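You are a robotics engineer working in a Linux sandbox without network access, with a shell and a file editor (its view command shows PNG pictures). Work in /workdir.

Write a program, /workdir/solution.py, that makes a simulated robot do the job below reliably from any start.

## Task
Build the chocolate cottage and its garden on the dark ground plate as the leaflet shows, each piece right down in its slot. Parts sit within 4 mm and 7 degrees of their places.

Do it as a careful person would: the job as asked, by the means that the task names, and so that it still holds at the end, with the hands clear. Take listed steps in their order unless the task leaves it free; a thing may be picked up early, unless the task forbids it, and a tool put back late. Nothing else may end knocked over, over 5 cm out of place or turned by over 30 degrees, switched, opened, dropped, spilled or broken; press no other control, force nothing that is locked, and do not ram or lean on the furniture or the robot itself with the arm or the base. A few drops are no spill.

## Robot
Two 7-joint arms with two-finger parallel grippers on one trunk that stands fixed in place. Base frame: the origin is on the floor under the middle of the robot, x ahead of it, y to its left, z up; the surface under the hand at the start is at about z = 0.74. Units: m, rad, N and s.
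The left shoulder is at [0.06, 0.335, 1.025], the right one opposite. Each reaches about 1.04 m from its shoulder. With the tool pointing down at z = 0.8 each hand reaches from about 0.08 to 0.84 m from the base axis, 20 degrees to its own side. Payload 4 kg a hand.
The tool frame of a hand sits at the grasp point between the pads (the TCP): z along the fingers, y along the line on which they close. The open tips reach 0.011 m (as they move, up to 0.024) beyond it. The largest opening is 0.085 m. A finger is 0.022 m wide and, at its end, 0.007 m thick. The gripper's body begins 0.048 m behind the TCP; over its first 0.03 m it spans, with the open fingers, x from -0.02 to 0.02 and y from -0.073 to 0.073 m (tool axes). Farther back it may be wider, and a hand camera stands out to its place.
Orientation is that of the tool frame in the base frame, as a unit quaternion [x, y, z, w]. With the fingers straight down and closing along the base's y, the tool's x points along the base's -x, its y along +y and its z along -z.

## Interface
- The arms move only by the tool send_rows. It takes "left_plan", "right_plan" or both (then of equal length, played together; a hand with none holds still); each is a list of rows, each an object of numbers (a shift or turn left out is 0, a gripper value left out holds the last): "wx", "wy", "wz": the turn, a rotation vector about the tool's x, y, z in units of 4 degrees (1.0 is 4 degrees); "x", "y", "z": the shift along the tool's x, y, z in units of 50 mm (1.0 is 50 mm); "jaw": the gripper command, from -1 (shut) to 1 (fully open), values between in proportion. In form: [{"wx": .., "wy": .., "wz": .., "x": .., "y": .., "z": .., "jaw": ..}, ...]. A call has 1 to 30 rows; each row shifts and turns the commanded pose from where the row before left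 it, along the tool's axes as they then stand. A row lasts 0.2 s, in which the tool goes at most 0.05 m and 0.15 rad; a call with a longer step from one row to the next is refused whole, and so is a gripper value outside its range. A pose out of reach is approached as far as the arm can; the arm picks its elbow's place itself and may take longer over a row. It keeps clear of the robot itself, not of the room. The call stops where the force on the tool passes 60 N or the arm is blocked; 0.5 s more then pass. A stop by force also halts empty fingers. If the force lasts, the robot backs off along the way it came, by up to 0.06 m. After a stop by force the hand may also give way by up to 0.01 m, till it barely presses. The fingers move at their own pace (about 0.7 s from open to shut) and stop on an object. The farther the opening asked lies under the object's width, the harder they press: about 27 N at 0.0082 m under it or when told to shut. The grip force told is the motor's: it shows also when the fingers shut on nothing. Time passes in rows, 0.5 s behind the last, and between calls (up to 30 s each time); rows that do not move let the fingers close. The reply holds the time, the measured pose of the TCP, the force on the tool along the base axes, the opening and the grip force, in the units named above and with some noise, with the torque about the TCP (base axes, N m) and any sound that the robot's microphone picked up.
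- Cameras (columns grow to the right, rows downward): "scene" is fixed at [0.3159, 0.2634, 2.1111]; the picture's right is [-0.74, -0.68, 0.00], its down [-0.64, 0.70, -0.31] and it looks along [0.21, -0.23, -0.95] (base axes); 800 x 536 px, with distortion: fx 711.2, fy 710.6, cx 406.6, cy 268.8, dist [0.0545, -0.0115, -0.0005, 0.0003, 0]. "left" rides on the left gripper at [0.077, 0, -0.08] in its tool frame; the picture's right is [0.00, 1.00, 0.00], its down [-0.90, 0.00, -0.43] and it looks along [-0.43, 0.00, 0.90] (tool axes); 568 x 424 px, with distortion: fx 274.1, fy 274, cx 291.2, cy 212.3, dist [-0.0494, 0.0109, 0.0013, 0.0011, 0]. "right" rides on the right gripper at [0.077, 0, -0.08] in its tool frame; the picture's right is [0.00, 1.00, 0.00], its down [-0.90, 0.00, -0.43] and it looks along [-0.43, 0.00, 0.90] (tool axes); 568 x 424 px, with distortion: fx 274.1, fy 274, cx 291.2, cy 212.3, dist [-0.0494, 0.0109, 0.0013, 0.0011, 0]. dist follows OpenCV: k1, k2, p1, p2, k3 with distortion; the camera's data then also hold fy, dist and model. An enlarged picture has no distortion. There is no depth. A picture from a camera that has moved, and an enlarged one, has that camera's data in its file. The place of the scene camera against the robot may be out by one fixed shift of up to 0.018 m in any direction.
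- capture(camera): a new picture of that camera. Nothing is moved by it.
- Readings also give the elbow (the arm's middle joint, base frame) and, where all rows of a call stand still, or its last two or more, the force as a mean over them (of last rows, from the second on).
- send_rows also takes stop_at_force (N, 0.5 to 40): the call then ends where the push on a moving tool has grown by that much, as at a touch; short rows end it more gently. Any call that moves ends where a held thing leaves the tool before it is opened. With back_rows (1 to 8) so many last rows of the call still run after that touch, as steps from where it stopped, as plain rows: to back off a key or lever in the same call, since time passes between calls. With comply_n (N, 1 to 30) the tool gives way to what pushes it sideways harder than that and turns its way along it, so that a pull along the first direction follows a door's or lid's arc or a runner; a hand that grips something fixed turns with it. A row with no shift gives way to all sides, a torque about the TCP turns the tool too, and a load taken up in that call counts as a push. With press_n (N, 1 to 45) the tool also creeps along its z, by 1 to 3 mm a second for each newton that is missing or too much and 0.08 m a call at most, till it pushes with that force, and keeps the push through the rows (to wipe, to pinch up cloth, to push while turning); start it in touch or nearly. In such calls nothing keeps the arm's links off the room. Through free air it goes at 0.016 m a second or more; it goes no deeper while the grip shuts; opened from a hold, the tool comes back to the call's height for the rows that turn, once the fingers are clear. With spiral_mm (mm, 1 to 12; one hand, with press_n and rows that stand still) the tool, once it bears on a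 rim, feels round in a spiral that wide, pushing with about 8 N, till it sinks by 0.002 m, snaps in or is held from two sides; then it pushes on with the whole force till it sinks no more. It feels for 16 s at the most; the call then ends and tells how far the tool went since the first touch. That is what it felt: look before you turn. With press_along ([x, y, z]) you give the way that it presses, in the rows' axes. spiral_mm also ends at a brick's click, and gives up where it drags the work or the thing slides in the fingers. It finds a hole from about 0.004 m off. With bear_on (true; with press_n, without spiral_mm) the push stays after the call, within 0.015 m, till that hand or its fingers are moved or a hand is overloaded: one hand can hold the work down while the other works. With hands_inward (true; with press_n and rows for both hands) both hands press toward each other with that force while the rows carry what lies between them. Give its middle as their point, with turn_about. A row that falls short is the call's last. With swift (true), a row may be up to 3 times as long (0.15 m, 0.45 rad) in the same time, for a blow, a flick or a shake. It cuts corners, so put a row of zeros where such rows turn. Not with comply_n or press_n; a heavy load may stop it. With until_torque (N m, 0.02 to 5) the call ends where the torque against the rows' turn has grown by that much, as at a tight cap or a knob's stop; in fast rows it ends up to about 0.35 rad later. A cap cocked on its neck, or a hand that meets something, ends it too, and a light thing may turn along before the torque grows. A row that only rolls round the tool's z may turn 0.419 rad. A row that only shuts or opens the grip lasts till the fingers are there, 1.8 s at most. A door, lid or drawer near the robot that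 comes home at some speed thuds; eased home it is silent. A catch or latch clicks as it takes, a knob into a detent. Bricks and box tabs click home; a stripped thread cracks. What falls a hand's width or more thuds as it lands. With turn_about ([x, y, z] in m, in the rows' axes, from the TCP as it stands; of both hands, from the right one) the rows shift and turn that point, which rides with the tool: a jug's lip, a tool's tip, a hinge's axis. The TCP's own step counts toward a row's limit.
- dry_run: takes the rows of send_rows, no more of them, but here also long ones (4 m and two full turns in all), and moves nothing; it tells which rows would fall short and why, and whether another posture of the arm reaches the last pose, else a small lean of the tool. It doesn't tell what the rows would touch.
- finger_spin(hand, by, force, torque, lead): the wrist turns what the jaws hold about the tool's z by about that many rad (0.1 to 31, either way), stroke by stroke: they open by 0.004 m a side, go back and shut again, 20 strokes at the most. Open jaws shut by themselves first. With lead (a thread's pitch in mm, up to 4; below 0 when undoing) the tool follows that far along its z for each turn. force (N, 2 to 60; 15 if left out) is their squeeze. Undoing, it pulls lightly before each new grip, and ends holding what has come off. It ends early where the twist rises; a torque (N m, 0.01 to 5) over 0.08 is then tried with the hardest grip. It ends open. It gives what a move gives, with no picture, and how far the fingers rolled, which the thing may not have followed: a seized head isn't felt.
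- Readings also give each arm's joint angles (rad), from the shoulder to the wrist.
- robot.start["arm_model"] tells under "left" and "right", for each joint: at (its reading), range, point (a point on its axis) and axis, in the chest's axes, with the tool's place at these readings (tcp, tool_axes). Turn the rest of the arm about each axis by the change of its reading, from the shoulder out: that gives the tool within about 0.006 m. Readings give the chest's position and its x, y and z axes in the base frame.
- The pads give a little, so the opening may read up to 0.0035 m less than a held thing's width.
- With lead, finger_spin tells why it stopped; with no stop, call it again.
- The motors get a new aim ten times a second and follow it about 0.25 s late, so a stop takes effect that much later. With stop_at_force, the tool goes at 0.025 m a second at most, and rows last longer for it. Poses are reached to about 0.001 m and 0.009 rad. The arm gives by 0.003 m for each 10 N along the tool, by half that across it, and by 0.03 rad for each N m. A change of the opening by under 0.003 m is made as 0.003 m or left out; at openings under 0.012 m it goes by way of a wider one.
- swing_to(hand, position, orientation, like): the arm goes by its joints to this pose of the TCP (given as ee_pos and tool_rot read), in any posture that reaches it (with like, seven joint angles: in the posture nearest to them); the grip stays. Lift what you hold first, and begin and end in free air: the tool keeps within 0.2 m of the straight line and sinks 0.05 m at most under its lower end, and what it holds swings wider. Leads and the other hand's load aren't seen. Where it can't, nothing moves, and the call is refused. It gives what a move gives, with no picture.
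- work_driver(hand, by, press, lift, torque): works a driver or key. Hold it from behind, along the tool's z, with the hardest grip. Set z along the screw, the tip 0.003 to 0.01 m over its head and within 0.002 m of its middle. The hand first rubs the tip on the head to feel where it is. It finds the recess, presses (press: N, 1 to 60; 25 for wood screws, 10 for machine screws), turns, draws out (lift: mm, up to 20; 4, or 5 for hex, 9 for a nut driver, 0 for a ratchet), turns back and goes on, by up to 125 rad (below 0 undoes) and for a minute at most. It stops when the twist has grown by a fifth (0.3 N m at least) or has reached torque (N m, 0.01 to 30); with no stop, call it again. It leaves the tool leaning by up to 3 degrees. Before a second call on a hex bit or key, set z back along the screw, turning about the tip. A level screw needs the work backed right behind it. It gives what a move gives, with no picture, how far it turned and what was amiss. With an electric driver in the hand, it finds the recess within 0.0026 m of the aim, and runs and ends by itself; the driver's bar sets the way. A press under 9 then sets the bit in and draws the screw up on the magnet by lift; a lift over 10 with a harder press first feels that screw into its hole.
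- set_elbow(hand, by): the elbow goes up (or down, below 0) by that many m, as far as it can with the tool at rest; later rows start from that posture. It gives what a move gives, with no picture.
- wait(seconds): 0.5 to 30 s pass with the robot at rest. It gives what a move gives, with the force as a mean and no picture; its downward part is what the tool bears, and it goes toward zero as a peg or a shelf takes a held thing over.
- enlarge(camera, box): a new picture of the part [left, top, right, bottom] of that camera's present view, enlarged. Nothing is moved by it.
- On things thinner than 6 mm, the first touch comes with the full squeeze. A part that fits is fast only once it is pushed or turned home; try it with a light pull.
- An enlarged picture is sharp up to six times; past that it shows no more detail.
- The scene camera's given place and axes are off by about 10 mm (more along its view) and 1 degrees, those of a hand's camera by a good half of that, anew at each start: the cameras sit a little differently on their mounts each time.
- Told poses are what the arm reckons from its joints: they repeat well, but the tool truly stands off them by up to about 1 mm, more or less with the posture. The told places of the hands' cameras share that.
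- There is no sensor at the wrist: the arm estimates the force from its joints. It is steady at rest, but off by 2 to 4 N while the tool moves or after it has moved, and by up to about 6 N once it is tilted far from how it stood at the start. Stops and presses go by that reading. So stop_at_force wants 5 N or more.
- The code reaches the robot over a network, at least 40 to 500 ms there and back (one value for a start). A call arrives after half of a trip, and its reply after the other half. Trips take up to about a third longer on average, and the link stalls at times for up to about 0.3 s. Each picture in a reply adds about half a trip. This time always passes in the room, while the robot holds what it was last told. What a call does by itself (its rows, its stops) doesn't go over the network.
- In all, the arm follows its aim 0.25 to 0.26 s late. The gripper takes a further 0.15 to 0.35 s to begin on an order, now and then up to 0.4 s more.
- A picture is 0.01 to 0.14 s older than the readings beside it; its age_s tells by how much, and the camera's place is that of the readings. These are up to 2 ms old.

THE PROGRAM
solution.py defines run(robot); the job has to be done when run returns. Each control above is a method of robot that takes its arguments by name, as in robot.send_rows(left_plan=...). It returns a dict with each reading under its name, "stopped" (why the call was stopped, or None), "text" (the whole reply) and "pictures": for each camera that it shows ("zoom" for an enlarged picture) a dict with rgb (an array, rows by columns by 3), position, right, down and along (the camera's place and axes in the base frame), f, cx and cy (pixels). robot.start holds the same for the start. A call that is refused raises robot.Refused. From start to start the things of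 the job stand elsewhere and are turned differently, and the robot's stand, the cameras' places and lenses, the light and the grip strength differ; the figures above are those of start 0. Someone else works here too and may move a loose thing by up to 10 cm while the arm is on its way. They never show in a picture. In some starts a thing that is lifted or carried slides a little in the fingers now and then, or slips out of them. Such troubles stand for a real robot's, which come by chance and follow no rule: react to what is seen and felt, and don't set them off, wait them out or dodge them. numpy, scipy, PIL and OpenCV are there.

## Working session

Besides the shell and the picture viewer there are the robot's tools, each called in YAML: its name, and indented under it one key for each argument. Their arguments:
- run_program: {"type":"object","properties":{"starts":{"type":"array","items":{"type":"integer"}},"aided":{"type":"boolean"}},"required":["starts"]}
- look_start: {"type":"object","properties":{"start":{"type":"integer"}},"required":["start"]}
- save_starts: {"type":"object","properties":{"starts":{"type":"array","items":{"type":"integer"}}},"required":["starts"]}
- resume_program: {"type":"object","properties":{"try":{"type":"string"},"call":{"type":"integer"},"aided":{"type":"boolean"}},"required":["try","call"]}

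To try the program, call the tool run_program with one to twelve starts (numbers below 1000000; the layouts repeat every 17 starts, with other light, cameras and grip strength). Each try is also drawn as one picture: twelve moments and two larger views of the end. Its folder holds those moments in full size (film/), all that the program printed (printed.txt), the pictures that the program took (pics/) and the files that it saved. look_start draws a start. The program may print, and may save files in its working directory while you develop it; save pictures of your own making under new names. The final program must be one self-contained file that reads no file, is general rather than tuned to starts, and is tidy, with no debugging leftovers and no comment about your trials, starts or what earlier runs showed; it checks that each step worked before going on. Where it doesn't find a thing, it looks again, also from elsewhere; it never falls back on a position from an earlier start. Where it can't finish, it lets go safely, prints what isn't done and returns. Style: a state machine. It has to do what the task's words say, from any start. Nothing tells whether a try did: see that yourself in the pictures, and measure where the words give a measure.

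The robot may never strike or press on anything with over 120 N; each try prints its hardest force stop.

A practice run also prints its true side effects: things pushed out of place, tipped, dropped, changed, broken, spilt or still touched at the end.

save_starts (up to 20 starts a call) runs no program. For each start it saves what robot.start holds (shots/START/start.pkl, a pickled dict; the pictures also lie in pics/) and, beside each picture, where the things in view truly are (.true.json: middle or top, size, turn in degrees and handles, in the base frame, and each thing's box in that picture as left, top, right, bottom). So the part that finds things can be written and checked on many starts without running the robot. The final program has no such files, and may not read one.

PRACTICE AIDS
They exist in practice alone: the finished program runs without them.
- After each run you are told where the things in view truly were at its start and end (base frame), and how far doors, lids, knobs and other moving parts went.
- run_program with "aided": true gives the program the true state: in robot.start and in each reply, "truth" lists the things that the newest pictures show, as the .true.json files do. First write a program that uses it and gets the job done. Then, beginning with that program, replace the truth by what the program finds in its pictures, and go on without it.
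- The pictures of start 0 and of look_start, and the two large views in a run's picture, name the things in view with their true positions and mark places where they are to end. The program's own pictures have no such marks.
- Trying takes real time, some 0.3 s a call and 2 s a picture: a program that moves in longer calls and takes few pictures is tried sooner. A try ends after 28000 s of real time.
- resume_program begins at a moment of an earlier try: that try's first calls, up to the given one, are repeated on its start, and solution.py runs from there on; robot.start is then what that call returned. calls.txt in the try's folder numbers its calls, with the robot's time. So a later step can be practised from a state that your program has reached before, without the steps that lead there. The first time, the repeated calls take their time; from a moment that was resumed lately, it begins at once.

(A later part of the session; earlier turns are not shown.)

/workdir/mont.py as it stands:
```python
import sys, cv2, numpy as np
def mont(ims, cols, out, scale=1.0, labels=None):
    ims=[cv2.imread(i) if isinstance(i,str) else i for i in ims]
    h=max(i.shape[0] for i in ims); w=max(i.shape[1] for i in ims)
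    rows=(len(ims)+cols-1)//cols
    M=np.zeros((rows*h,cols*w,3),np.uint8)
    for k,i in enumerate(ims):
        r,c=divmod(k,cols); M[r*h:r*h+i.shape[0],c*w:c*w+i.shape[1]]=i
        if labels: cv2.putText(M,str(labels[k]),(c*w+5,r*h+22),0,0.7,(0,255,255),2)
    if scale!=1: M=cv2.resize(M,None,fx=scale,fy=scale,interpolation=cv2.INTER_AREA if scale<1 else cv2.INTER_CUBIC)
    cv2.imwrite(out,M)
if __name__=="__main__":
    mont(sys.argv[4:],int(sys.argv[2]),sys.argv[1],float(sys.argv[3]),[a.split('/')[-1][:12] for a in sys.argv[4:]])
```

```bash
cd /workdir; cat src/f_plan.py src/g_route.py
```

```text
# ---------------------------------------------------------------- planning grips

PICK_GAP, RELEASE_GAP = 6 * MM, 3.5 * MM       # between each open jaw and the part
LEAST_ROOM, AMPLE_ROOM = 1.2 * MM, 6 * MM      # between the hand and other things


@dataclass
class Grips:
    """Poses of the tool in a part's frame, with the part's width between the jaws and a cost for each."""
    tools: np.ndarray
    widths: np.ndarray
    costs: np.ndarray


def pinch_grips(kind, axis, width, across, along):
    """Every way to lay the pads on one pair of faces: from all sides, and from shallow to deep."""
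    plane = pose(np.c_[X, Z, -Y], (0, 0, kind.shape.middle[2])) if axis is Z else pose(np.c_[np.cross(axis, Z), axis, Z])
    u, v = (np.linspace(a, b, round((b - a) / 1.5) + 1) * MM for a, b in (across, along))
    patch = np.array(list(product(u, [0], v)))
    patch = patch[kind.shape.distance(apply(plane, patch + Y * (width / 2 - 1.2) * MM), MM) <= 0.01 * MM]
    centre = apply(inv(plane), kind.shape.middle)
    enough = min(0.3 * len(patch), 110) if len(u) > 1 else min(0.9 * len(patch), 9)
    found = []
    for degrees in range(0, 360, 15):
        facing = turn(Y, degrees)
        x, _, z = apply(inv(facing), patch).T
        grid = np.array(list(product(np.arange(x.min() - 8 * MM, x.max() + 9 * MM, (4 if len(u) > 1 else 2) * MM),
                                     np.arange(z.min() + 2 * MM, z.max() + 20 * MM, 1.5 * MM))))
        aside, depth = np.abs(x - grid[:, :1]), grid[:, 1:] - z
        under = (aside < 11 * MM) & (depth > 0)
        hold = np.clip(np.minimum(11 * MM - aside, depth) / (3 * MM), 0, 1).sum(1) / enough
        deepest = np.where(aside < 13 * MM, depth, 0).max(1)
        for (gx, gz), share, inside in zip(*(v[(hold > 0.22) & (deepest < 26 * MM)] for v in (grid, hold, under))):
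            lever = np.linalg.norm((patch[inside].mean(0) - centre) * (1, 0, 0.3))
            cost = 3 * max(1 - share, 0) ** 2 + 8 * lever + 0.5 * (kind.pinches[0][0] is not axis)
            tool = plane @ facing @ shift((gx, 0, gz - tip_reach(width * MM)))
            found += [(tool, width * MM, cost), (tool @ turn(Z, 180), width * MM, cost)]
    return found


@lru_cache(maxsize=None)
def grips_of(kind):
    return Grips(*map(np.array, zip(*[grip for pinch in kind.pinches for grip in pinch_grips(kind, *pinch)])))


@dataclass
class Way:
    """How a hand visits a part: it hovers above it, and when empty it comes and goes by way of a step back."""
    part: np.ndarray
    grip: np.ndarray
    width: float
    back: float
    rise: float
    posture: np.ndarray

    def tool(self, kind, part):
        """The tool's pose for the part as it now stands."""
        return kind.nearest(part, self.part) @ self.grip


class Visit:
    """What it costs one arm to take a part at a pose, or leave it there, for each grip; worked out as needed."""

    def __init__(self, arm, kind, grips, part, things, gap_, rise, least=LEAST_ROOM):
        self.model, self.kind, self.grips, self.things = arm.model, kind, grips, things
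        self.gap, self.rise, self.least = gap_, rise, least
        self.parts, self.ways = part @ kind.symmetries, {}
        self.tools = tools = self.parts[None] @ grips.tools[:, None]
        spare = np.minimum(self.model.spare_reach(tools), self.model.spare_reach(raised(tools, rise)))
        along = tools[..., :3, 2]
        outward = unit((part[:3, 3] - self.model.shoulder) * (1, 1, 0))
        costs = 0.35 * (np.arccos(np.clip(-along[..., 2], -1, 1)) / (45 * DEG)) ** 2 + 1.5 * np.maximum(-tools[..., 2, 0], 0)
        costs += 2 * np.maximum(1 - spare / 0.06, 0) ** 2 + np.maximum(-along @ outward, 0)
        costs += 0.3 * np.maximum(self.model.side * along[..., 1], 0) + 0.1 * (1 - tools[..., :3, 0] @ outward)
        self.costs = np.where((spare > 0.008 + 3 * least) & (along[..., 2] < 0.05), costs, np.inf)
        self.best = self.costs.min(1)

    def way(self, g):
        return self.ways.get((g, self.costs[g].argmin()))

    def refine(self, g):
        """Tests the most promising turn of the part for grip g, and rules out all that would fail likewise."""
        s = self.costs[g].argmin()
        if self.way(g) or not np.isfinite(self.costs[g, s]):
            return
        tool, width = self.tools[g, s], self.grips.widths[g]
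        room, back, failures = self._room(tool, width)
        tracks = [] if failures else self.model.postures([raised(tool, self.rise), raised(tool, self.rise / 2), tool])
        if tracks:
            self.ways[g, s] = Way(self.parts[s], self.grips.tools[g], width, back, self.rise, tracks[0][1][0])
            extra = 1.6 * (1 - room / AMPLE_ROOM) ** 2 + tracks[0][0] + 3 * back
            self.costs[g] += [extra if k == s else 0 if (g, k) in self.ways else min(extra, 0.6) for k in range(len(self.parts))]
        else:
            self.costs[g, s] = np.inf
            rest = np.isfinite(self.costs) & (self.grips.widths == width)[:, None]
            failures = failures or [lambda tools: np.abs(tools - tool).max((1, 2)) < 0.01]
            self.costs[rest] += np.where(np.all([fails(self.tools[rest]) for fails in failures], axis=0), np.inf, 0)
        self.best = self.costs.min(1)

    def _room(self, tool, width):
        """The hand's room and its step back; or else tests for the tool poses that fail as this one does."""
        wide, room = width + 2 * self.gap, AMPLE_ROOM
        for opening, heights in ((wide, (0,)), (width, (0, 8, 20, 40))):
            spare, fails = self._sweep(tool, opening, [(0, h * MM) for h in heights], self.things, self.least)
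            room = min(room, spare)
            if room <= self.least:
                return room, 0, [fails]
        exits, everything = [], self.things + [Thing(self.kind.shape, self.parts[0])]
        for back in (0, 0.035):
            moves = [(back * k / 3, 0) for k in (1, 2, 3) if back] + [(back, h * MM) for h in (8, 16, 26, 40, 70)]
            least = self.least if back else max(self.least, min(room - MM, 2.5 * MM))
            spare, fails = self._sweep(tool, wide, moves, everything, least)
            if spare > least:
                return min(room, spare + 2.5 * MM), back, []
            exits.append(fails)
        return room, 0, exits

    @staticmethod
    def _sweep(tool, opening, moves, things, least):
        def moved(tools, back, height):
            return raised(tools @ shift(-back * Z), height)

        points = hand_at(opening).skin
        cloud = swept(points, [moved(tool, *move) for move in moves])
        room = distances(cloud.reshape(-1, 3), things, AMPLE_ROOM).reshape(len(moves), -1)
        worst = room.min(1).argmin()
        hitting = np.argsort(room[worst])[:(room[worst] <= least).sum() or 1]
        witnesses = points[hitting[::len(hitting) // 3 + 1]]
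        return room.min(), lambda tools: clearance(witnesses, moved(tools, *moves[worst]), things, AMPLE_ROOM) <= least


def serves(visits, g):
    """Whether grip g, once tested, serves each of the visits."""
    for visit in visits:
        visit.refine(g)
        if not visit.way(g):
            return False
    return True


def cheapest_grip(costs, visits, patience=600):
    """The grip that serves all the visits at about the least cost, with that cost."""
    tested = []
    for count in range(patience):
        totals = costs + sum(visit.best for visit in visits)
        g = totals.argmin()
        if not np.isfinite(totals[g]) or (tested and min(tested)[0] < totals[g] + 0.02 * len(tested) + count / 300):
            break
        if serves(visits, g):
            tested.append((costs[g] + sum(visit.best[g] for visit in visits), g))
    return min(tested, default=(np.inf, None))


PASS_BACK = 0.07        # how far from its grip a hand waits in a hand-over


def hands_fit(kind, grips, widths, least=4 * MM):
    """Whether each hand can come and go, open, while the other one holds the part."""
    for hand, other in OTHER.items():
        path = [grips[hand] @ shift(-Z * back * MM) for back in (0, 12, 25, 45)]
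        wide = hand_at(widths[hand] + 2 * PICK_GAP).skin
        if (clearance(wide, path, [Thing(hand_at(widths[other]), grips[other])], 6 * MM).min() < least
                or clearance(wide, path, [Thing(kind.shape, np.eye(4))], 3 * MM).min() < least / 2):
            return False
    return True


@dataclass
class Meeting:
    """The part's pose in a hand-over, and for each arm its postures while it waits and while it grips."""
    part: np.ndarray
    postures: dict


def meeting(grips, widths, arms, floor):
    """Where both hands, with these grips on the part, are at ease above the floor."""
    left, right = grips["left"], grips["right"]
    apart = unit(left[:3, 2] - right[:3, 2])
    between = pose(aimed(apart, left[:3, 2] + right[:3, 2] + 0.01 * left[:3, 0]), (left[:3, 3] + right[:3, 3]) / 2)
    for height, ahead, dip in product((0.07, 0.13), (0.56, 0.5), (60, 30, 90, 0, 120, -30, 180)):
        part = pose(aimed(-Y, spin(Y * dip * DEG) @ X), (ahead, 0, floor + height)) @ inv(between)
        postures = {}
        for hand, arm in arms.items():
            path = [part @ grips[hand] @ shift(-PASS_BACK * Z), part @ grips[hand]]
            if arm.model.spare_reach(path[1]) > 0.04 and swept(hand_at(widths[hand]).corners, path)[..., 2].min() > floor:
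                postures.update({hand: track for strain, track in arm.model.postures(path)[:1] if strain < 1.2})
        if len(postures) == 2:
            return Meeting(part, postures)
    return None


def cheapest_pass(arms, giver, given, give_visits, taking, floor, patience=500):
    """The cheapest way to hand the part over so that the other hand can make its visit: cost, both grips, meeting."""
    taken, taker = taking.grips, OTHER[giver]

    def costs():
        return given.costs + sum(visit.best for visit in give_visits), taken.costs + taking.best

    rows, columns = (np.nonzero(np.isfinite(v))[0] for v in costs())
    rows, columns = (np.random.default_rng(0).permutation(v)[:1500] for v in (rows, columns))
    pairs = 1 + given.tools[rows, :3, 2] @ taken.tools[columns, :3, 2].T
    pairs = np.where(pairs < 1.55, 0.8 * np.maximum(pairs - 0.7, 0), np.inf)
    for depth, apart in ((15, 30), (-10, 48), (-60, 95)):
        here, there = (apply(T, Z * depth * MM) for T in (given.tools[rows], taken.tools[columns]))
        pairs[cdist(here, there) < apart * MM] = np.inf
    for _ in range(patience if pairs.size else 0):
        giving, taking_costs = costs()
        totals = pairs + giving[rows, None] + taking_costs[columns]
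        i, j = np.unravel_index(totals.argmin(), totals.shape)
        g, t = rows[i], columns[j]
        if not np.isfinite(totals[i, j]):
            break
        tested = all(visit.way(g) for visit in give_visits) and taking.way(t)
        if not (serves(give_visits, g) and serves([taking], t) and tested):
            continue
        grips, widths = {giver: given.tools[g], taker: taken.tools[t]}, {giver: given.widths[g], taker: taken.widths[t]}
        place = hands_fit(taking.kind, grips, widths) and meeting(grips, widths, arms, floor)
        if place:
            return totals[i, j], g, t, place
        alike = [np.abs(T - T[k]).max((1, 2)) < 3.5 * MM for T, k in ((given.tools[rows], i), (taken.tools[columns], j))]
        pairs[np.ix_(*alike)] = np.inf
    return np.inf, None, None, None


# ---------------------------------------------------------------- ways through the air

class Router:
    """Ways for one arm that keep clear of the things and the other arm; swings keep above a floor as well."""

    LEDGES = ((0, 0), (0, 0.05), (0.05, 0.05), (0.02, 0.13), (0.11, 0.11))      # higher, and nearer to the shoulder

    def __init__(self, arm, other, things, floor):
        self.model, self.outline, self.floor = arm.model, arm.outline, floor
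        self.other = other.body
        self.things = things + self.other

    def line_is_clear(self, A, B):
        room = clearance(self.outline, [A] + line(A, B, 0.015, 0.08), self.things, 12 * MM)
        return room.min() > min(room[0], room[-1], 11 * MM) - MM

    def arms_are_apart(self, postures, tools):
        return (distances(self.model.bones(postures), self.other, 0.08).min() > 0.07
                and clearance(self.outline, tools, self.other, 0.03).min() > 0.02)

    def swing_is_clear(self, a, b):
        postures = np.linspace(a, b, 3 + int(np.abs(b - a).max() / 0.07))
        tools = self.model.forward(postures)[0]
        places, cloud = tools[:, :3, 3], swept(self.outline, tools)
        sinks = min(places[0, 2], places[-1, 2]) - places[:, 2].min()
        strays = cdist(places, np.linspace(places[0], places[-1], 20)).min(1).max()
        bulges = cloud[..., 0].max() - max(cloud[[0, -1], :, 0].max(), 0.8)
        return (sinks < 0.04 and strays < 0.17 and bulges < 0.025 and cloud[..., 2].min() > self.floor - 0.008
                and cloud[..., 0].min() > 0.17 and self.arms_are_apart(postures, tools))

    def ledges(self, tool, posture):
        """Poses, with postures, in a straight line from this one, at which a swing may begin or end."""
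        lack = max(self.floor - apply(tool, self.outline)[:, 2].min(), 0)
        homeward, found = unit((self.model.shoulder - tool[:3, 3]) * (1, 1, 0)), []
        for higher, nearer in self.LEDGES:
            ledge = shift(Z * (lack + higher) + homeward * nearer) @ tool
            if not lack + higher + nearer:
                found.append((tool, posture))
            elif self.model.spare_reach(ledge) > 0.012 and self.line_is_clear(tool, ledge):
                found += [(ledge, q) for q in self.model.solve(ledge, posture)]
        return found

    def rest(self, wrist):
        """The posture in which the arm is out of the way, with this angle of its last joint."""
        return np.r_[self.model.resting[:6], np.clip(wrist, -2.4, 2.4)]

    def route(self, tool, posture, goal, last, detour=False):
        """Legs of (pose, posture to swing to or None for a straight line); None where there is no way."""
        if np.abs(last - posture).max() < 0.35 and self.line_is_clear(tool, goal):
            if distances(self.model.bones(last), self.other, 0.08).min() > 0.07:
                return [(goal, None)]
        pairs = sorted(product(self.ledges(tool, posture), self.ledges(goal, last)),
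                       key=lambda pair: gap(tool, pair[0][0])[0] + gap(goal, pair[1][0])[0])
        for by_rest in (True,) if detour else (False, True):
            for (out, a), (back, b) in pairs:
                stops = [a] + [self.rest((a[6] + b[6]) / 2)] * by_rest + [b]
                if all(self.swing_is_clear(*ends) for ends in zip(stops, stops[1:])):
                    swings = [(self.model.forward(q)[0][0], q) for q in stops[1:-1]] + [(back, b)]
                    return [(out, None)] * (out is not tool) + swings + [(goal, None)] * (back is not goal)
        return None


def lookout(arm, focus, distance, elevation, azimuth, roll=0):
    """The tool pose from which the camera looks at the focus; the azimuth counts from the robot to the arm's side."""
    toward = turn(Z, -arm.side * azimuth) @ turn(Y, elevation) @ shift(-distance * X) @ pose(np.c_[Y, Z, X])
    return shift(focus) @ toward @ turn(Z, roll) @ inv(arm.mount.local)
```

```bash
cd /workdir; cat src/h_cell.py
```

```text
# ---------------------------------------------------------------- the work cell

TABLE_HEIGHT = 0.74
HEADROOM = 0.14         # nothing on the table stands higher, but for the leaflet at its back
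TABLE = Shape([box((400, 1300), (-800, 800), (-40, 0), "table", exact=False)])
BACKDROP = Shape([plank([(0, 0), (160, 340), (400, 340), (400, 0)], 800, "table", exact=False)])
MOUNT_DOUBT, STATION_DOUBT = (6, 6, 6, 0.6, 0.6, 0.6), (0.8, 0.8, 0.8, 0.15, 0.15, 0.15)
SURE = 0.7              # the share of a thing's edges that a picture has to show


def halo(shape, T, margin):
    """Corners of a box round the shape at this pose."""
    return apply(T, shape.frame + np.sign(shape.frame - shape.middle) * margin)


class Cell:
    """The two arms and what is known of the things on the table."""

    def __init__(self, robot):
        self.rig = Rig(robot)
        self.arms = {hand: Arm(self.rig, hand) for hand in HANDS}
        self.table = Thing(TABLE, shift(Z * TABLE_HEIGHT))
        self.missing = [Thing(kind.shape, np.eye(4), kind=kind) for kind in [PLATE, *RACKS, *LOOSE]]
        self.plate, self.fallen, self.doubt = self.missing[0], set(), MOUNT_DOUBT
        self.inventory = self.missing + [Thing(kind.shape, standing(x, y, RACK_FLOOR), root, kind)
                                         for root in self.missing for kind, x, y in RACKS.get(root.kind, ())]

    @property
    def things(self):
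        """All that stands on the table at a known place."""
        return [t for t in self.inventory if t.chain[0] in self.inventory and t.chain[0] not in self.missing]

    @property
    def level(self):
        return self.table.pose[2, 3]

    @property
    def floor(self):
        return self.level + HEADROOM

    def family(self, root):
        return [thing for thing in self.inventory if root in thing.chain]

    def other(self, arm):
        return self.arms[OTHER[arm.hand]]

    def ground(self, spot):
        """The height of the table, plate or rack at this spot."""
        bases = [thing for thing in self.things if not thing.kind.pinches and spot is not None]
        return self.floor - min(cast(bases, np.r_[spot[:2], self.floor], -Z[None])[0][0], HEADROOM) if bases else self.level

    def backdrop(self, root):
        """A leaning wall right behind a thing, where the leaflet may stand."""
        return Thing(BACKDROP, shift((root.corners[:, 0].max() + 0.025, 0, self.level)))

    def lose(self, thing, fallen=False):
        thing.put(thing.pose)
        self.missing.append(thing)
        self.fallen |= {thing} if fallen else set()

    # ------------------------------------------------------------ moving

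    def router(self, arm):
        return Router(arm, self.other(arm), self.things + [self.table], self.floor)

    def reach(self, arm, goal, posture):
        """Takes the tool to the goal if there is a way."""
        detour, departed = False, False
        for _ in range(4):
            legs = self.router(arm).route(arm.tool, arm.joints, goal, posture, detour)
            if legs is None:
                break
            if legs[0][1] is None and len(legs) > 1 and not departed:
                arm.go(legs[0][0])
                departed = True
                continue
            try:
                for target, q in legs:
                    arm.go(target) if q is None else arm.swing(target, q)
                return True
            except Refusal:
                detour = True
        return False

    def travel(self, arm, goal, posture):
        """Takes the tool to the goal; the other arm makes way if it has to."""
        if not self.reach(arm, goal, posture):
            self.park(self.other(arm))
            if not self.reach(arm, goal, posture):
                raise Setback(f"the {arm.hand} arm finds no free way")

    def park(self, arm):
        posture = self.router(arm).rest(arm.joints[6])
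        return np.abs(posture - arm.joints).max() < 0.2 or self.reach(arm, arm.model.forward(posture)[0][0], posture)

    def easiest(self, arm, tool):
        """The posture for a tool pose that is least awkward and least far, with its cost."""
        options = [(strain + 0.2 * np.abs(track[0] - arm.joints).max(), track[0]) for strain, track in arm.model.postures([tool])]
        return min(options, key=lambda option: option[0], default=(np.inf, None))

    def face(self, arm, focus, distance, elevation, azimuth, roll=0):
        """Points the arm's camera at the focus, about as asked; false if it can't."""
        for lower in (0, 10, 20):
            tool = lookout(arm, focus, distance, elevation - lower, azimuth, roll)
            if arm.model.spare_reach(tool) > 0.025 and apply(tool, arm.outline)[:, 2].min() > self.floor:
                posture = self.easiest(arm, tool)[1]
                if posture is not None and (self.reach(arm, tool, posture)
                                            or self.park(self.other(arm)) and self.reach(arm, tool, posture)):
                    return True
        return False

    def watch(self, holder, part, path):
        """Brings the free hand to where its camera tells most about the load at this pose, clear of the holder's path."""
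        arm, ghost = self.other(holder), Thing(holder.load.shape, part)
        ghost.loosen((1, 1, 1, 1, 1, 1))
        tool = part @ inv(holder.load.local)
        wrist = [Thing(limb.shape, tool @ inv(holder.tool) @ limb.pose) for limb in holder.model.limbs(holder.joints)[1:]]
        things = self.things + [Thing(hand_at(holder.opening), tool)] + wrist
        busy = [Thing(hand_at(holder.opening + 2 * RELEASE_GAP), T) for T in path] + wrist + holder.body
        known = information(holder.sight(tool, things, 2), ghost) + np.diag((4 * ghost.spread) ** -2.0)
        levers = [np.c_[np.eye(3), np.cross(corner - ghost.middle, np.eye(3))] for corner in apply(part, ghost.shape.frame)]
        round_ = np.diag([0, 0, 0, 0, 0, 1e6 * (holder.load.kind.turns == ROUND)])
        outline, options = arm.outline, []
        spots = [lookout(arm, ghost.middle, *angles) for angles in product((0.23, 0.3), (30, 44, 60), range(-60, 121, 20))]
        for spot in [arm.tool] + spots:
            sight = arm.sight(spot, things + [Thing(hand_at(arm.opening), spot)], 2)
            if (arm.model.spare_reach(spot) > 0.03 and apply(spot, outline)[:, 2].min() > self.floor - 0.005
                    and sight.shows(sight.project(halo(ghost.shape, part, 0.03))[0]).all()
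                    and clearance(outline, spot, busy + [self.backdrop(self.plate)], 0.04)[0] > 0.03):
                covariance = np.linalg.inv(known + round_ + information(sight, ghost))
                doubt = np.sqrt(max(np.trace(lever @ covariance @ lever.T) for lever in levers))
                options.append((doubt / (0.3 * MM) + 0.3 * bool(gap(spot, arm.tool)[0] > MM), spot))
        options = sorted(options, key=lambda option: option[0])[:12]
        options = [(cost + extra / 2, spot, q) for cost, spot in options for extra, q in [self.easiest(arm, spot)] if q is not None]
        for _, spot, posture in sorted(options, key=lambda option: option[0]):
            staying = gap(spot, arm.tool)[0] < MM
            if distances(arm.model.bones(arm.joints if staying else posture), busy, 0.09).min() > 0.08:
                if staying or self.reach(arm, spot, posture):
                    return
        raise Setback(f"the {arm.hand} hand finds no place to watch from")

    # ------------------------------------------------------------ looking

    def look(self, arm, around=None):
        view = arm.view(self.things + [part for each in self.arms.values() for part in each.body], around)
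        view.station.free(self.doubt, arm.mount.local)
        return view

    def register(self, views, root, spread, without=None):
        """Finds a thing that stands on the table anew, near its known place; gives the share of its edges seen."""
        family = [thing for thing in self.family(root) if thing is not without]
        fit(views, [root.loosen((spread, spread, 0, 0, 0, spread * 0.9))], family, rounds=0)
        for view in views:
            fit([view], [view.station], family, rounds=0)
        fit(views, [root] + [view.station for view in views], family, searches=0)
        share, count = agreement(views, family)
        return share * min(count / 20, 1)

    def identify(self, arm, view, root):
        """Places a missing thing if the view shows it and a close look bears that out."""
        family, fallen = self.family(root), root in self.fallen
        for poses in guesses(view, root.kind, root.kind.rests[:None if fallen else 1], self.ground)[:3]:
            if not view.shows(view.project(apply(poses[0], root.shape.corners))[0]).all():
                continue
            close, verdicts = self.look(arm, halo(root.shape, poses[0], 0.02)), []
            for T in poses:
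                root.put(T)
                close.station.change = np.zeros(6)
                fit([close], [root.loosen((6, 6, 0, 0, 0, 7)), close.station], family, searches=2)
                share, count = agreement([close], family)
                verdicts.append((share * min(count / 30, 1), root.pose))
            share, T = max(verdicts, key=lambda verdict: verdict[0])
            if share > SURE:
                root.put(T)
                self.missing.remove(root)
                view.things += family
                return

    def search(self, wanted):
        """Looks from one place after another till the wanted things are found."""
        last = [t.middle[:2] for t in wanted if t.middle[2] > self.level - 0.1] or [(0.7, 0)] * (self.plate in wanted)
        places = [(y >= 0, x, y, 65, 20) for x, y in last[:1]] + [(y < 0, x, y, 55, 50) for x, y in last[:1]]
        places += [(left, x, y if left else -y, elevation, azimuth) for x, y, elevation, azimuth in (
            (0.7, 0.33, 65, 0), (0.8, 0.15, 55, 40), (0.8, 0.48, 55, -20), (0.6, 0.1, 75, 60), (0.6, 0.5, 75, -30),
            (0.88, 0.3, 50, 10)) for left in (True, False)]
        for left, x, y, elevation, azimuth in places:
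            arm = self.arms["left" if left else "right"]
            if not arm.load:
                arm.set_jaws(FULL_OPENING)
            if self.face(arm, np.array([x, y, self.level]), 0.36, elevation, azimuth):
                view = self.look(arm)
                for root in [thing for thing in wanted if thing in self.missing]:
                    self.identify(arm, view, root)
            if not set(wanted) & set(self.missing):
                return
        raise Setback("not found: " + ", ".join(thing.kind.name for thing in wanted if thing in self.missing))

    def calibrate(self):
        """Finds how the hands' cameras sit, and the table's height, from views of the plate."""
        views = []
        for arm in self.arms.values():
            before = len(views)
            for angles in ((62, 10, 0), (42, 75, 0), (42, -25, 0), (60, 35, 100 * arm.side)):
                if self.face(arm, self.plate.middle, 0.29, *angles):
                    view = self.look(arm)
                    fit([view], [view.station.allow((8, 8, 8, 1, 1, 1))], [self.plate], searches=2)
                    views += [view] * (agreement([view], [self.plate])[0] > SURE)
            if len(views) - before < 3:
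                self.lose(self.plate)
                raise Setback(f"the {arm.hand} camera does not show the plate where it was")
            self.park(arm)
        frames = [arm.mount.free(MOUNT_DOUBT) for arm in self.arms.values()] + [self.plate.loosen((10, 10, 3, 0, 0, 2))]
        fit(views, frames + [view.station.allow((0.5, 0.5, 0.5, 0.08, 0.08, 0.08)) for view in views], [self.plate], 0, 3)
        self.table.put(shift(Z * self.plate.pose[2, 3]))
        self.doubt = STATION_DOUBT

    # ------------------------------------------------------------ planning

    def visit(self, arm, piece, grips, seat=None, least=LEAST_ROOM):
        """The arm's visit to the piece where it stands or, given one, to its seat."""
        part, root = (piece.pose, piece.chain[0]) if seat is None else (seat, self.plate)
        others = [thing for thing in self.things if thing is not piece]
        around = [thing for thing in others if np.linalg.norm(thing.middle - part[:3, 3]) < 0.14] + [root]
        rise = max(t.corners[:, 2].max() for t in around) + 0.02 - apply(part, piece.shape.corners)[:, 2].min()
        gap_, rise = (PICK_GAP, max(rise, 0.07)) if seat is None else (RELEASE_GAP, max(rise, 0.04))
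        return Visit(arm, piece.kind, grips, part, others + [self.table, self.backdrop(root)], gap_, rise, least)

    def plan(self, piece, seat):
        """The cheapest plan that takes the piece to the seat from where it stands or is held; None if there is none."""
        grips, plans = grips_of(piece.kind), []
        placing = {hand: self.visit(arm, piece, grips, seat) for hand, arm in self.arms.items()}
        holders = [arm for arm in self.arms.values() if arm.load is piece]
        if holders:
            arm, = holders
            held = Grips(inv(piece.local)[None], np.array([arm.width]), np.zeros(1))
            starts = [(arm, held, [], self.visit(arm, piece, held, seat, least=0))]
        else:
            starts = [(arm, grips, [self.visit(arm, piece, grips)], placing[hand]) for hand, arm in self.arms.items()]
        for arm, given, picking, own in starts:
            cost, g = cheapest_grip(given.costs, picking + [own])
            if g is not None:
                plans.append(Plan(cost, piece, arm, picking[0].way(g) if picking else None, None, arm, own.way(g)))
        for arm, given, picking, _ in starts if min((plan.cost for plan in plans), default=np.inf) > PASS_COST + 1 else ():
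            taking = placing[OTHER[arm.hand]]
            cost, g, t, place = cheapest_pass(self.arms, arm.hand, given, picking, taking, self.floor)
            if place:
                plans.append(Plan(cost + PASS_COST, piece, arm, picking[0].way(g) if picking else None,
                                  place, self.other(arm), taking.way(t)))
        return min(plans, key=lambda plan: plan.cost, default=None)


PASS_COST = 2.2


@dataclass
class Plan:
    """Which hand takes a piece and how, where it hands it over if it has to, and how it is set down."""
    cost: float
    piece: Thing
    picker: Arm
    pick: Way
    meeting: Meeting
    placer: Arm
    place: Way
```

```bash
cd /workdir; cat src/i_job.py; cat dev_log.py; cat replay.py
```

```text
# ---------------------------------------------------------------- the job

GATE = 2.5 * MM                 # a piece is lined up this far over a gap that it has to enter
IN_LINE, HOME = 0.4 * MM, 1.2 * MM
NUDGES = np.array([(0, 0), (0, 0), (0, 0), (0, 1), (0, -1), (1, 0), (-1, 0), (1, 1), (-1, -1), (1, -1), (-1, 1)]) * 0.8 * MM
SETBACKS_A_STEP = 6


class State(Enum):
    SURVEY = auto()
    CHOOSE = auto()
    LOCATE = auto()
    PICK = auto()
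    HAND_OVER = auto()
    CARRY = auto()
    ALIGN = auto()
    INSERT = auto()
    RELEASE = auto()
    CHECK = auto()
    INSPECT = auto()
    RECOVER = auto()
    GIVE_UP = auto()
    DONE = auto()


class Job:
    """The state machine: each state is the method of its name, and gives the next state."""

    def __init__(self, robot):
        self.cell = Cell(robot)
        self.steps, self.placed = leaflet_steps(), {}
        self.state, self.setbacks = State.SURVEY, 0
        self.plan, self.narrows, self.pecks = None, [], 0

    def run(self):
        while self.state is not State.DONE:
            try:
                self.state = getattr(self, self.state.name.lower())()
            except Setback as setback:
                print(f"Setback in {self.state.name}: {setback}")
                self.setbacks += 1
                self.state = State.RECOVER if self.setbacks <= SETBACKS_A_STEP else State.GIVE_UP

    @property
    def todo(self):
        return [step for step in self.steps if step not in self.placed]

    @property
    def step(self):
        return self.todo[0]

    @property
    def seat(self):
        """Where the piece of this step is let go."""
        return raised(self.cell.plate.pose @ self.step.seat, self.step.let_go * MM)

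    # ------------------------------------------------------------ finding and choosing

    def survey(self):
        cell = self.cell
        if cell.doubt == MOUNT_DOUBT:
            cell.search([cell.plate])
            cell.calibrate()
        cell.search(list(cell.missing))
        return State.CHOOSE

    def choose(self):
        cell = self.cell
        if cell.missing:
            return State.SURVEY
        if not self.todo:
            return State.INSPECT
        held = [arm.load for arm in cell.arms.values() if arm.load]
        spare = [thing for thing in cell.things if thing.kind is self.step.kind and thing not in self.placed.values()]
        astray = [thing for thing in spare if thing in cell.fallen]
        plans = []
        for piece in held or astray or sorted(spare, key=lambda thing: thing.middle[0]):
            plans += [plan for plan in [cell.plan(piece, self.seat)] if plan]
            if plans and plans[-1].cost < 2:
                break
        if not plans:
            raise Setback(f"no grip takes the {self.step.name} to its place")
        self.plan = min(plans, key=lambda plan: plan.cost)
        return State.LOCATE if self.plan.pick else State.HAND_OVER if self.plan.meeting else State.CARRY

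    def locate(self):
        """Looks at the piece from right above its grip."""
        cell, piece, arm, way = self.cell, self.plan.piece, self.plan.picker, self.plan.pick
        tool, root = way.tool(piece.kind, piece.pose), piece.chain[0]
        hover = raised(tool @ shift(-0.045 * Z), way.rise)
        if arm.model.spare_reach(hover) < 0.012:
            hover = raised(tool @ shift(-way.back * Z), way.rise)
        arm.set_jaws(FULL_OPENING)
        if not cell.router(arm).arms_are_apart(way.posture, [tool, raised(tool, way.rise), hover]):
            cell.park(cell.other(arm))
        cell.travel(arm, hover, way.posture)
        view = cell.look(arm, halo(piece.shape, piece.pose, 0.02 if root is piece else 0.05))
        if cell.register([view], root, 4) < SURE:
            cell.lose(root)
            raise Setback(f"the {root.kind.name} is not where it was")
        if root is not piece and agreement([view], [piece])[0] < 0.5:
            cell.lose(piece, fallen=True)
            raise Setback(f"the {piece.kind.name} is not where it was")
        distance, angle = gap(tool, way.tool(piece.kind, piece.pose))
        return State.PICK if distance < 8 * MM and angle < 6 * DEG else State.CHOOSE

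    # ------------------------------------------------------------ taking

    def pick(self):
        piece, arm, way = self.plan.piece, self.plan.picker, self.plan.pick
        tool = way.tool(piece.kind, piece.pose)
        off = tool @ shift(-way.back * Z)
        arm.set_jaws(way.width + 2 * PICK_GAP)
        arm.go(raised(off, way.rise))
        arm.go(raised(off, 0.012 * (not way.back)), tool, pace=4 * MM, stop_at_force=10)
        arm.settle(tool)
        arm.grip(piece, way)
        arm.go(raised(arm.tool, 0.014), pace=5 * MM)
        arm.go(raised(tool, way.rise))
        return State.HAND_OVER if self.plan.meeting else State.CARRY

    def hand_over(self):
        cell, plan = self.cell, self.plan
        piece, giver, taker, way, meet = plan.piece, plan.picker, plan.placer, plan.place, plan.meeting
        taker.set_jaws(FULL_OPENING)
        cell.travel(giver, meet.part @ inv(piece.local), meet.postures[giver.hand][-1])
        if not cell.reach(taker, meet.part @ way.grip @ shift(-PASS_BACK * Z), meet.postures[taker.hand][0]):
            raise Setback("the hands find no way to meet")
        views = [cell.look(arm, halo(piece.shape, piece.pose, 0.02)) for arm in (giver, taker)]
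        self.find_in_hand(views, [view.station for view in views], [], wide=True)
        tool = taker.told(piece.pose @ way.grip)
        if not hands_fit(piece.kind, {giver.hand: inv(piece.local), taker.hand: way.grip},
                         {giver.hand: giver.width, taker.hand: way.width}, least=MM):
            return State.CHOOSE
        taker.set_jaws(way.width + 2 * PICK_GAP)
        taker.go(tool @ shift(-0.045 * Z))
        taker.go(tool, pace=4 * MM, stop_at_force=10)
        taker.settle(tool)
        taker.grip(piece, way)
        giver.let_go(PICK_GAP)
        giver.go(giver.tool @ shift(-PASS_BACK * Z), pace=0.015)
        plan.picker, plan.pick, plan.meeting = taker, None, None
        return State.CARRY

    def find_in_hand(self, views, frames, others, wide):
        """Finds the held piece's pose in the hand, together with the frames that place the other things."""
        piece = self.plan.piece
        before = piece.local
        for spread in [(1.5, 0.7, 1.5, 0.7, 2, 0.7)] * (not wide) + [(3, 1, 3, 1.5, 4, 1.5), (8, 1.5, 8, 3, 12, 3)]:
            piece.base, piece.change = before, np.zeros(6)
            fit(views, [piece.free(spread, inv(before))], [piece], searches=1 + (spread[0] > 2), rounds=0)
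            fit(views, frames + [piece], others + [piece], searches=0)
            if agreement(views, [piece])[0] > SURE:
                return
        piece.base, piece.change = before, np.zeros(6)
        raise Setback(f"the {piece.kind.name} is not seen in the hand")

    # ------------------------------------------------------------ placing

    def carry(self):
        cell, piece, arm, way = self.cell, self.plan.piece, self.plan.placer, self.plan.place
        part = piece.kind.nearest(self.seat, way.part)
        tool = part @ inv(piece.local)
        cell.travel(arm, raised(tool, way.rise), way.posture)
        self.narrows, self.pecks = [height * MM for height in self.step.narrows], 0
        cell.other(arm).set_jaws(FULL_OPENING)
        path = [tool, raised(tool, way.rise / 2), raised(tool @ shift(-way.back * Z), way.rise)]
        cell.watch(arm, raised(part, self.narrows[-1] + GATE), path)
        self.measure(wide=True)
        actual = piece.kind.nearest(self.seat, piece.pose) @ inv(piece.local)
        room = clearance(hand_at(way.width + 2 * RELEASE_GAP).skin, actual, cell.things, 2 * MM)[0]
        fits = room > -0.5 * MM and arm.model.spare_reach(actual) > 0.004 and gap(actual, tool)[0] < 0.025
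        return State.ALIGN if fits else State.CHOOSE

    def measure(self, wide=False):
        """Finds the plate and the held piece with both cameras."""
        cell, piece, arm = self.cell, self.plan.piece, self.plan.placer
        around = np.vstack([halo(piece.shape, piece.pose, 0.015), halo(piece.shape, self.seat, 0.04)])
        views = [cell.look(each, around) for each in (arm, cell.other(arm))]
        if cell.register(views, cell.plate, 4 if wide else 1.5) < SURE - 0.1:
            cell.lose(cell.plate)
            raise Setback("the plate is not where it was")
        self.find_in_hand(views, [cell.plate] + [view.station for view in views], cell.family(cell.plate), wide)

    def offset(self):
        """The seat that the held piece is meant for, its height over it, and how far its lower edge strays from it."""
        piece = self.plan.piece
        seat = piece.kind.nearest(self.cell.plate.pose @ self.step.seat, piece.pose)
        if piece.kind.turns == ROUND:
            seat = pose(aimed(Z, piece.pose[:3, 0]), seat[:3, 3])
        seat = shift(np.r_[NUDGES[self.pecks], 0] @ self.cell.plate.pose[:3, :3].T) @ seat
        errors = piece.corners - apply(seat, piece.shape.corners)
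        heights = apply(seat, piece.shape.corners)[:, 2] - seat[2, 3]
        stray = np.linalg.norm(errors[:, :2], axis=1) / (1 + np.maximum(heights - self.narrows[0], 0) / 0.03)
        return seat, errors[:, 2].mean(), stray.max()

    def align(self):
        """Lines the piece up over the next gap."""
        piece, arm, gate = self.plan.piece, self.plan.placer, self.narrows[0] + GATE
        for attempt in range(6):
            seat, height, stray = self.offset()
            if abs(height - gate) < 1.5 * MM and stray < (IN_LINE + 0.15 * MM * attempt) * self.step.leeway:
                return State.INSERT
            level = blend(piece.pose, raised(seat, height), 1 if stray > 2 * MM else 0.7)
            target = arm.told(raised(level, gate - height) @ inv(piece.local))
            if height > gate + 6 * MM:
                arm.go(raised(target, height - gate), pace=5 * MM)
                arm.go(target, pace=4 * MM, stop_at_force=10)
                arm.settle(target)
            else:
                arm.go(*[raised(arm.tool, gate - height)] * (height < gate - MM), target, pace=3 * MM)
            self.measure()
        raise Setback(f"the {self.step.name} does not come in line")

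    def insert(self):
        """Lowers the piece through the gap; where it stands on the rim, it is lined up anew."""
        arm, narrow = self.plan.placer, self.narrows[0]
        goal = self.narrows[1] + GATE if len(self.narrows) > 1 else self.step.let_go * MM
        for force in (7, 12):
            drop = self.offset()[1] - (goal or -1.5 * MM)
            arm.follow(line(arm.tool, raised(arm.tool, -drop), 2 * MM), stop_at_force=force)
            self.measure()
            height = self.offset()[1]
            if height < goal + HOME:
                self.narrows, self.pecks = self.narrows[1:], 0
                return State.ALIGN if self.narrows else State.RELEASE
            if narrow - 2.5 * MM < height < narrow + MM:
                break
        self.pecks += 1
        if self.pecks == len(NUDGES):
            raise Setback(f"the {self.step.name} does not go in")
        return State.ALIGN

    def release(self):
        piece, arm, way = self.plan.piece, self.plan.placer, self.plan.place
        piece.put(raised(piece.pose, -self.step.let_go * MM), self.cell.plate)
        arm.let_go(RELEASE_GAP)
        off = arm.tool @ shift(-way.back * Z)
        arm.go(*[off] * bool(way.back), raised(off, 0.03), pace=6 * MM)
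        arm.go(raised(off, way.rise))
        return State.CHECK

    def check(self):
        cell, piece, arm, step = self.cell, self.plan.piece, self.plan.placer, self.step
        arm.set_jaws(FULL_OPENING)
        views = [cell.look(each, halo(piece.shape, piece.pose, 0.04)) for each in (arm, cell.other(arm))]
        cell.register(views, cell.plate, 2, without=piece)
        self.placed[step] = piece
        self.verify(views, step)
        print(f"The {step.name} is in its place.")
        cell.fallen.discard(piece)
        self.setbacks = 0
        return State.CHOOSE

    def verify(self, views, step):
        """Finds a placed piece anew; if it is off its seat, its step is to be done again."""
        cell, piece = self.cell, self.placed[step]
        before = piece.pose
        for spread in ((1.5, 1.5, 1, 2, 2, 1.5), (5, 5, 4, 8, 8, 6)):
            piece.put(before, cell.plate)
            fit(views, [piece.loosen(spread)], [piece], searches=2)
            if agreement(views, [piece])[0] > SURE - 0.1:
                break
        else:
            cell.lose(self.placed.pop(step), fallen=True)
            raise Setback(f"the {step.name} is not on the plate")
        seat = piece.kind.nearest(cell.plate.pose @ step.seat, piece.pose)
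        error, angle = piece.middle - apply(seat, piece.shape.middle), gap(seat, piece.pose)[1]
        if np.linalg.norm(error) > 3 * MM or error[2] > 2 * MM or angle > 5 * DEG:
            cell.fallen.add(self.placed.pop(step))
            raise Setback(f"the {step.name} is {np.linalg.norm(error) / MM:.1f} mm and {angle / DEG:.1f} degrees off")

    # ------------------------------------------------------------ ending

    def inspect(self):
        for arm in self.cell.arms.values():
            self.cell.park(arm)
        print("The cottage and its garden are built.")
        return State.DONE

    def recover(self):
        """Notes what was lost, and takes the hands up from the table."""
        cell = self.cell
        for arm in cell.arms.values():
            if arm.load and not arm.holds_something:
                cell.lose(arm.load, fallen=True)
                arm.load = None
            lack = cell.floor - 0.03 - apply(arm.tool, arm.outline)[:, 2].min()
            if lack > 0:
                arm.go(raised(arm.tool, lack), pace=0.01)
        return State.CHOOSE

    def give_up(self):
        print("Not done: " + ", ".join(step.name for step in self.todo))
        return State.DONE


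def run(robot):
    Job(robot).run()
# ---- development trailer: logs, state pickles
import pickle, time, io, base64, traceback, os
np.set_printoptions(precision=2, suppress=True, linewidth=200)
_KINDS = {k.name: k for k in list(globals().values()) if isinstance(k, Kind)}
_SHAPES = {**{k.name: k.shape for k in _KINDS.values()}, "table": TABLE}
_STEPS = leaflet_steps()
_D = dict(calls=0, pics=0, states=0, replies=[], robot=None, out=None, t=0.0, save=True)
STOP_AT, RESUME = None, None


def log(*a):
    line_ = " ".join(str(v) for v in a)
    if _D["out"]:
        _D["out"].write(line_ + "\n"); _D["out"].flush()
    else:
        print(line_)


class _Pk(pickle.Pickler):
    def persistent_id(self, o):
        if isinstance(o, Kind): return ("kind", o.name)
        if isinstance(o, Step): return ("step", o.name)
        if isinstance(o, State): return ("state", o.name)
        if isinstance(o, Shape): return ("shape", [n for n, s in _SHAPES.items() if s is o][0])
        if isinstance(o, type) and o.__name__ in globals() and globals()[o.__name__] is o and o.__module__ == Job.__module__: return ("class", o.__name__)
        if o is _D["robot"]: return ("robot", 0)
        if isinstance(o, np.ndarray) and o.ndim == 3 and o.size > 100000: return ("none", 0)


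class _Un(pickle.Unpickler):
    def persistent_load(self, p):
        k, n = p
        return dict(kind=lambda: _KINDS[n], shape=lambda: _SHAPES[n], robot=lambda: _D["robot"], none=lambda: None, state=lambda: State[n],
                    step=lambda: [s for s in _STEPS if s.name == n][0], **{"class": lambda: globals()[n]})[k]()


def _dumps(o):
    f = io.BytesIO(); _Pk(f).dump(o); return f.getvalue()


def _loads(b):
    return _Un(io.BytesIO(b)).load()


_call = Rig.call
def _logged_call(self, control, **a):
    try:
        r = _call(self, control, **a)
    except Refusal as e:
        log("   REFUSED", str(e)[:230]); _D["replies"].append((control, str(e))); raise
    _D["calls"] += 1
    slim = {k: v for k, v in r.items() if k != "pictures"}
    slim["pictures"] = {c: {**{k: v for k, v in p.items() if k != "rgb"}, "index": _D["pics"]} for c, p in r.get("pictures", {}).items()}
    _D["pics"] += len(slim["pictures"]); _D["replies"].append((control, slim)); _D["t"] = r.get("time_s", _D["t"])
    if "truth" in r and r["truth"]: _D["truth"] = r["truth"]
    if control in ("send_rows", "swing_to"):
        h = a.get("hand") or ("left" if "left_plan" in a else "right"); rows = a.get(h + "_plan", [])
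        snd = [l for l in r["text"].splitlines() if "sound" in l.lower() or "heard" in l.lower()]
        log(f"   {_D['calls']} {control[:5]} {h[0]} n{len(rows)}", "jaw" if rows and "jaw" in rows[0] else "", np.array(r[h + "_ee_pos"]) * 1000, "F", np.round(r[h + "_force"]), "open", round(r[h + "_opening"] * 1000, 1),
            r[h + "_gripper_force"], "t", round(_D["t"]), ("STOP " + str(r["stopped"])[:150]) if r["stopped"] else "", *snd,
            ("dq %.2f" % np.abs(np.array(r[h + "_joint angles"]) - a["like"]).max()) if "like" in a else "")
    return r
Rig.call = _logged_call

_agreement = agreement
def agreement(views, traced):
    r = _agreement(views, traced)
    log(f"      agree {traced[0].kind.name} {r[0]:.2f} n{r[1]} pic{_D['pics']}", *[np.round(v.station.change / np.repeat([MM, DEG], 3), 1) for v in views if len(traced) > 1 or not traced[0].kind.pinches])
    if "hook" in _D: _D["hook"](views, traced, r)
    return r

_measure = Job.measure
def _logged_measure(self, wide=False):
    _measure(self, wide)
    seat, h, stray = self.offset(); p = self.plan.piece; u = np.repeat([MM, DEG], 3)
    log(f"    MEASURE h {h / MM:.1f} stray {stray / MM:.2f} off", untwist(inv(seat) @ p.pose) / u, "inhand", untwist(p.local @ self.plan.place.grip) / u, "plate", untwist(self.cell.plate.pose)[[0, 1, 5]] / u[[0, 1, 5]])
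Job.measure = _logged_measure


def _pose_text(t):
    T = t.pose
    return f"{t.kind.name} {np.round(t.middle * 1000, 1)} yaw {np.degrees(np.arctan2(T[1, 0], T[0, 0])):.1f} tilt {np.degrees(np.arccos(np.clip(T[2, 2], -1, 1))):.1f}"


def _wrap(state):
    name = state.name.lower(); method = getattr(Job, name)
    def wrapped(self):
        _D["states"] += 1; n = _D["states"]; t0 = time.process_time()
        if _D["save"]:
            open(f"s{n:03d}.pkl", "wb").write(_dumps((self, {k: _D[k] for k in ("calls", "pics", "states")}, len(_D["replies"]))))
        log(f"== {n} {state.name} [{self.step.name if self.todo else ''}] call {_D['calls']} t {_D['t']:.0f} cpu {t0:.0f}")
        if STOP_AT and STOP_AT(self): return State.DONE
        try:
            nxt = method(self)
        except Setback as e:
            log("  SETBACK", e); raise
        finally:
            if _D["save"]: pickle.dump(_D["replies"], open("replies.pkl", "wb"))
        if state is State.SURVEY:
            for t in self.cell.things:
                if t.parent is None: log("   ", _pose_text(t))
            log("    level", self.cell.level, *[untwist(inv(a.nominal) @ a.mount.local) / np.repeat([MM, DEG], 3) for a in self.cell.arms.values()])
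        if state is State.CHOOSE and nxt in (State.LOCATE, State.CARRY, State.HAND_OVER):
            p = self.plan; d = lambda w: "-" if w is None else "w%.0f tilt %.0f back %.0f rise %.0f" % (w.width / MM, np.degrees(np.arccos(-(w.part @ w.grip)[2, 2])), w.back / MM, w.rise / MM)
            log(f"    PLAN {p.cost:.1f} {p.picker.hand} {d(p.pick)} -> {p.placer.hand} {d(p.place)} cpu {time.process_time() - t0:.1f}")
        if state in (State.LOCATE, State.CHECK):
            p = self.plan.piece; log("    AT", _pose_text(p))
            if state is State.CHECK:
                st = [s for s, q in self.placed.items() if q is p][0]
                log("    SEAT", st.name, untwist(inv(p.kind.nearest(self.cell.plate.pose @ st.seat, p.pose)) @ p.pose) / np.repeat([MM, DEG], 3))
            for t in _D.get("truth", []):
                if np.linalg.norm(np.array(t["centre"]) - p.middle) < 0.012: log("    TRUE", t["name"], np.array(t["centre"]) * 1000, t["yaw"], t["tilt"])
        return nxt
    setattr(Job, name, wrapped)
for _s in State:
    if _s is not State.DONE: _wrap(_s)


def run(robot):
    _D["robot"], _D["out"] = robot, open("log.txt", "w")
    if RESUME:
        job, d, _ = _loads(base64.b64decode(RESUME)); _D.update(calls=d["calls"], states=d["states"] - 1)
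        if "left_ee_pos" in robot.start: job.cell.rig.reading = robot.start
    else:
        job = Job(robot); job.steps = _STEPS
    try:
        job.run()
    except Exception:
        log(traceback.format_exc()); print(traceback.format_exc()[-900:])
    print("END t", _D["t"], "calls", _D["calls"], "pics", _D["pics"], "cpu", round(time.process_time()))
"""replay.py RUN STATE [count]: re-runs states offline on the recorded replies; overlays go to v/o*.png"""
import sys,glob,pickle,os
sys.path.insert(0,'/workdir')
exec(''.join(open(f).read() for f in sorted(glob.glob('/workdir/src/*.py')))+open('/workdir/dev_log.py').read())
from mont import mont
def overlay(view,traced,gain=1.5):
    im=np.clip(view.rgb*gain,0,255).astype(np.uint8)[...,::-1].copy()
    tr=Trace(view,traced)
    if len(tr.points):
        s,o=tr.scan(5); ok=(s*(np.abs(o)<(1.2+0.35*tr.per_mm)[:,None])).max(1)>0.3
        for p,k,m in zip(tr.pixels,ok,tr.marked): cv2.circle(im,tuple(np.rint(p*8).astype(int)),8,((0,255,0) if k else (0,0,255)) if m else (255,200,0),-1,cv2.LINE_AA,3)
    return im
class Replay:
    class Refused(Exception): pass
    def __init__(self,run,at):
        self.replies=pickle.load(open(run+'/replies.pkl','rb')); self.at=at
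        self.files=[f for f in sorted(glob.glob(run+'/pics/*.png'),key=lambda f:int(os.path.basename(f).split('_')[0])) if not os.path.basename(f).startswith('000')]
    def picture(self,p):
        p=dict(p); p['rgb']=cv2.imread(self.files[p['index']])[...,::-1].copy(); return p
    def __getattr__(self,control):
        def f(**a):
            pic=control in('capture','enlarge')
            while (self.replies[self.at][0] in('capture','enlarge'))!=pic:
                if not pic: return self.last()
                self.at+=1
            c,r=self.replies[self.at]; self.at+=1
            if isinstance(r,str): raise self.Refused(r)
            r=dict(r); ps=[self.picture(p) for p in r['pictures'].values()]
            r['pictures']={n:p for p in ps for n in('zoom','left','right')} if False else ({('zoom' if control=='enlarge' else a['camera']):ps[0]} if ps else {})
            return r
        return f
    def last(self):
        return [r for c,r in self.replies[:self.at] if not isinstance(r,str) and 'left_ee_pos' in r][-1]
def load(run,n):
    run=glob.glob(f'/workdir/runs/{run}')[0]; R=Replay(run,0); _D['robot']=R; _D['save']=False
    job,d,at=_loads(open(f'{run}/s{n:03d}.pkl','rb').read()); R.at=at; _D.update(d); _D['states']-=1
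    return job,R
IMS=[]
def hook(views,traced,r):
    for v in views: IMS.append((overlay(v,traced),f'{traced[0].kind.name[:12]} {r[0]:.2f}'))
if __name__=='__main__':
    job,R=load(sys.argv[1],int(sys.argv[2])); _D['hook']=hook
    try:
        for _ in range(int(sys.argv[3]) if len(sys.argv)>3 else 1): job.state=getattr(job,job.state.name.lower())()
    except (Setback,IndexError) as e: print('ENDED',repr(e))
    for f in glob.glob('/workdir/v/o*.png'): os.remove(f)
    for k in range(0,len(IMS),4): mont([i for i,_ in IMS[k:k+4]],2,f'/workdir/v/o{k//4}.png',1,[l for _,l in IMS[k:k+4]])
    print(len(IMS),'overlays')
```

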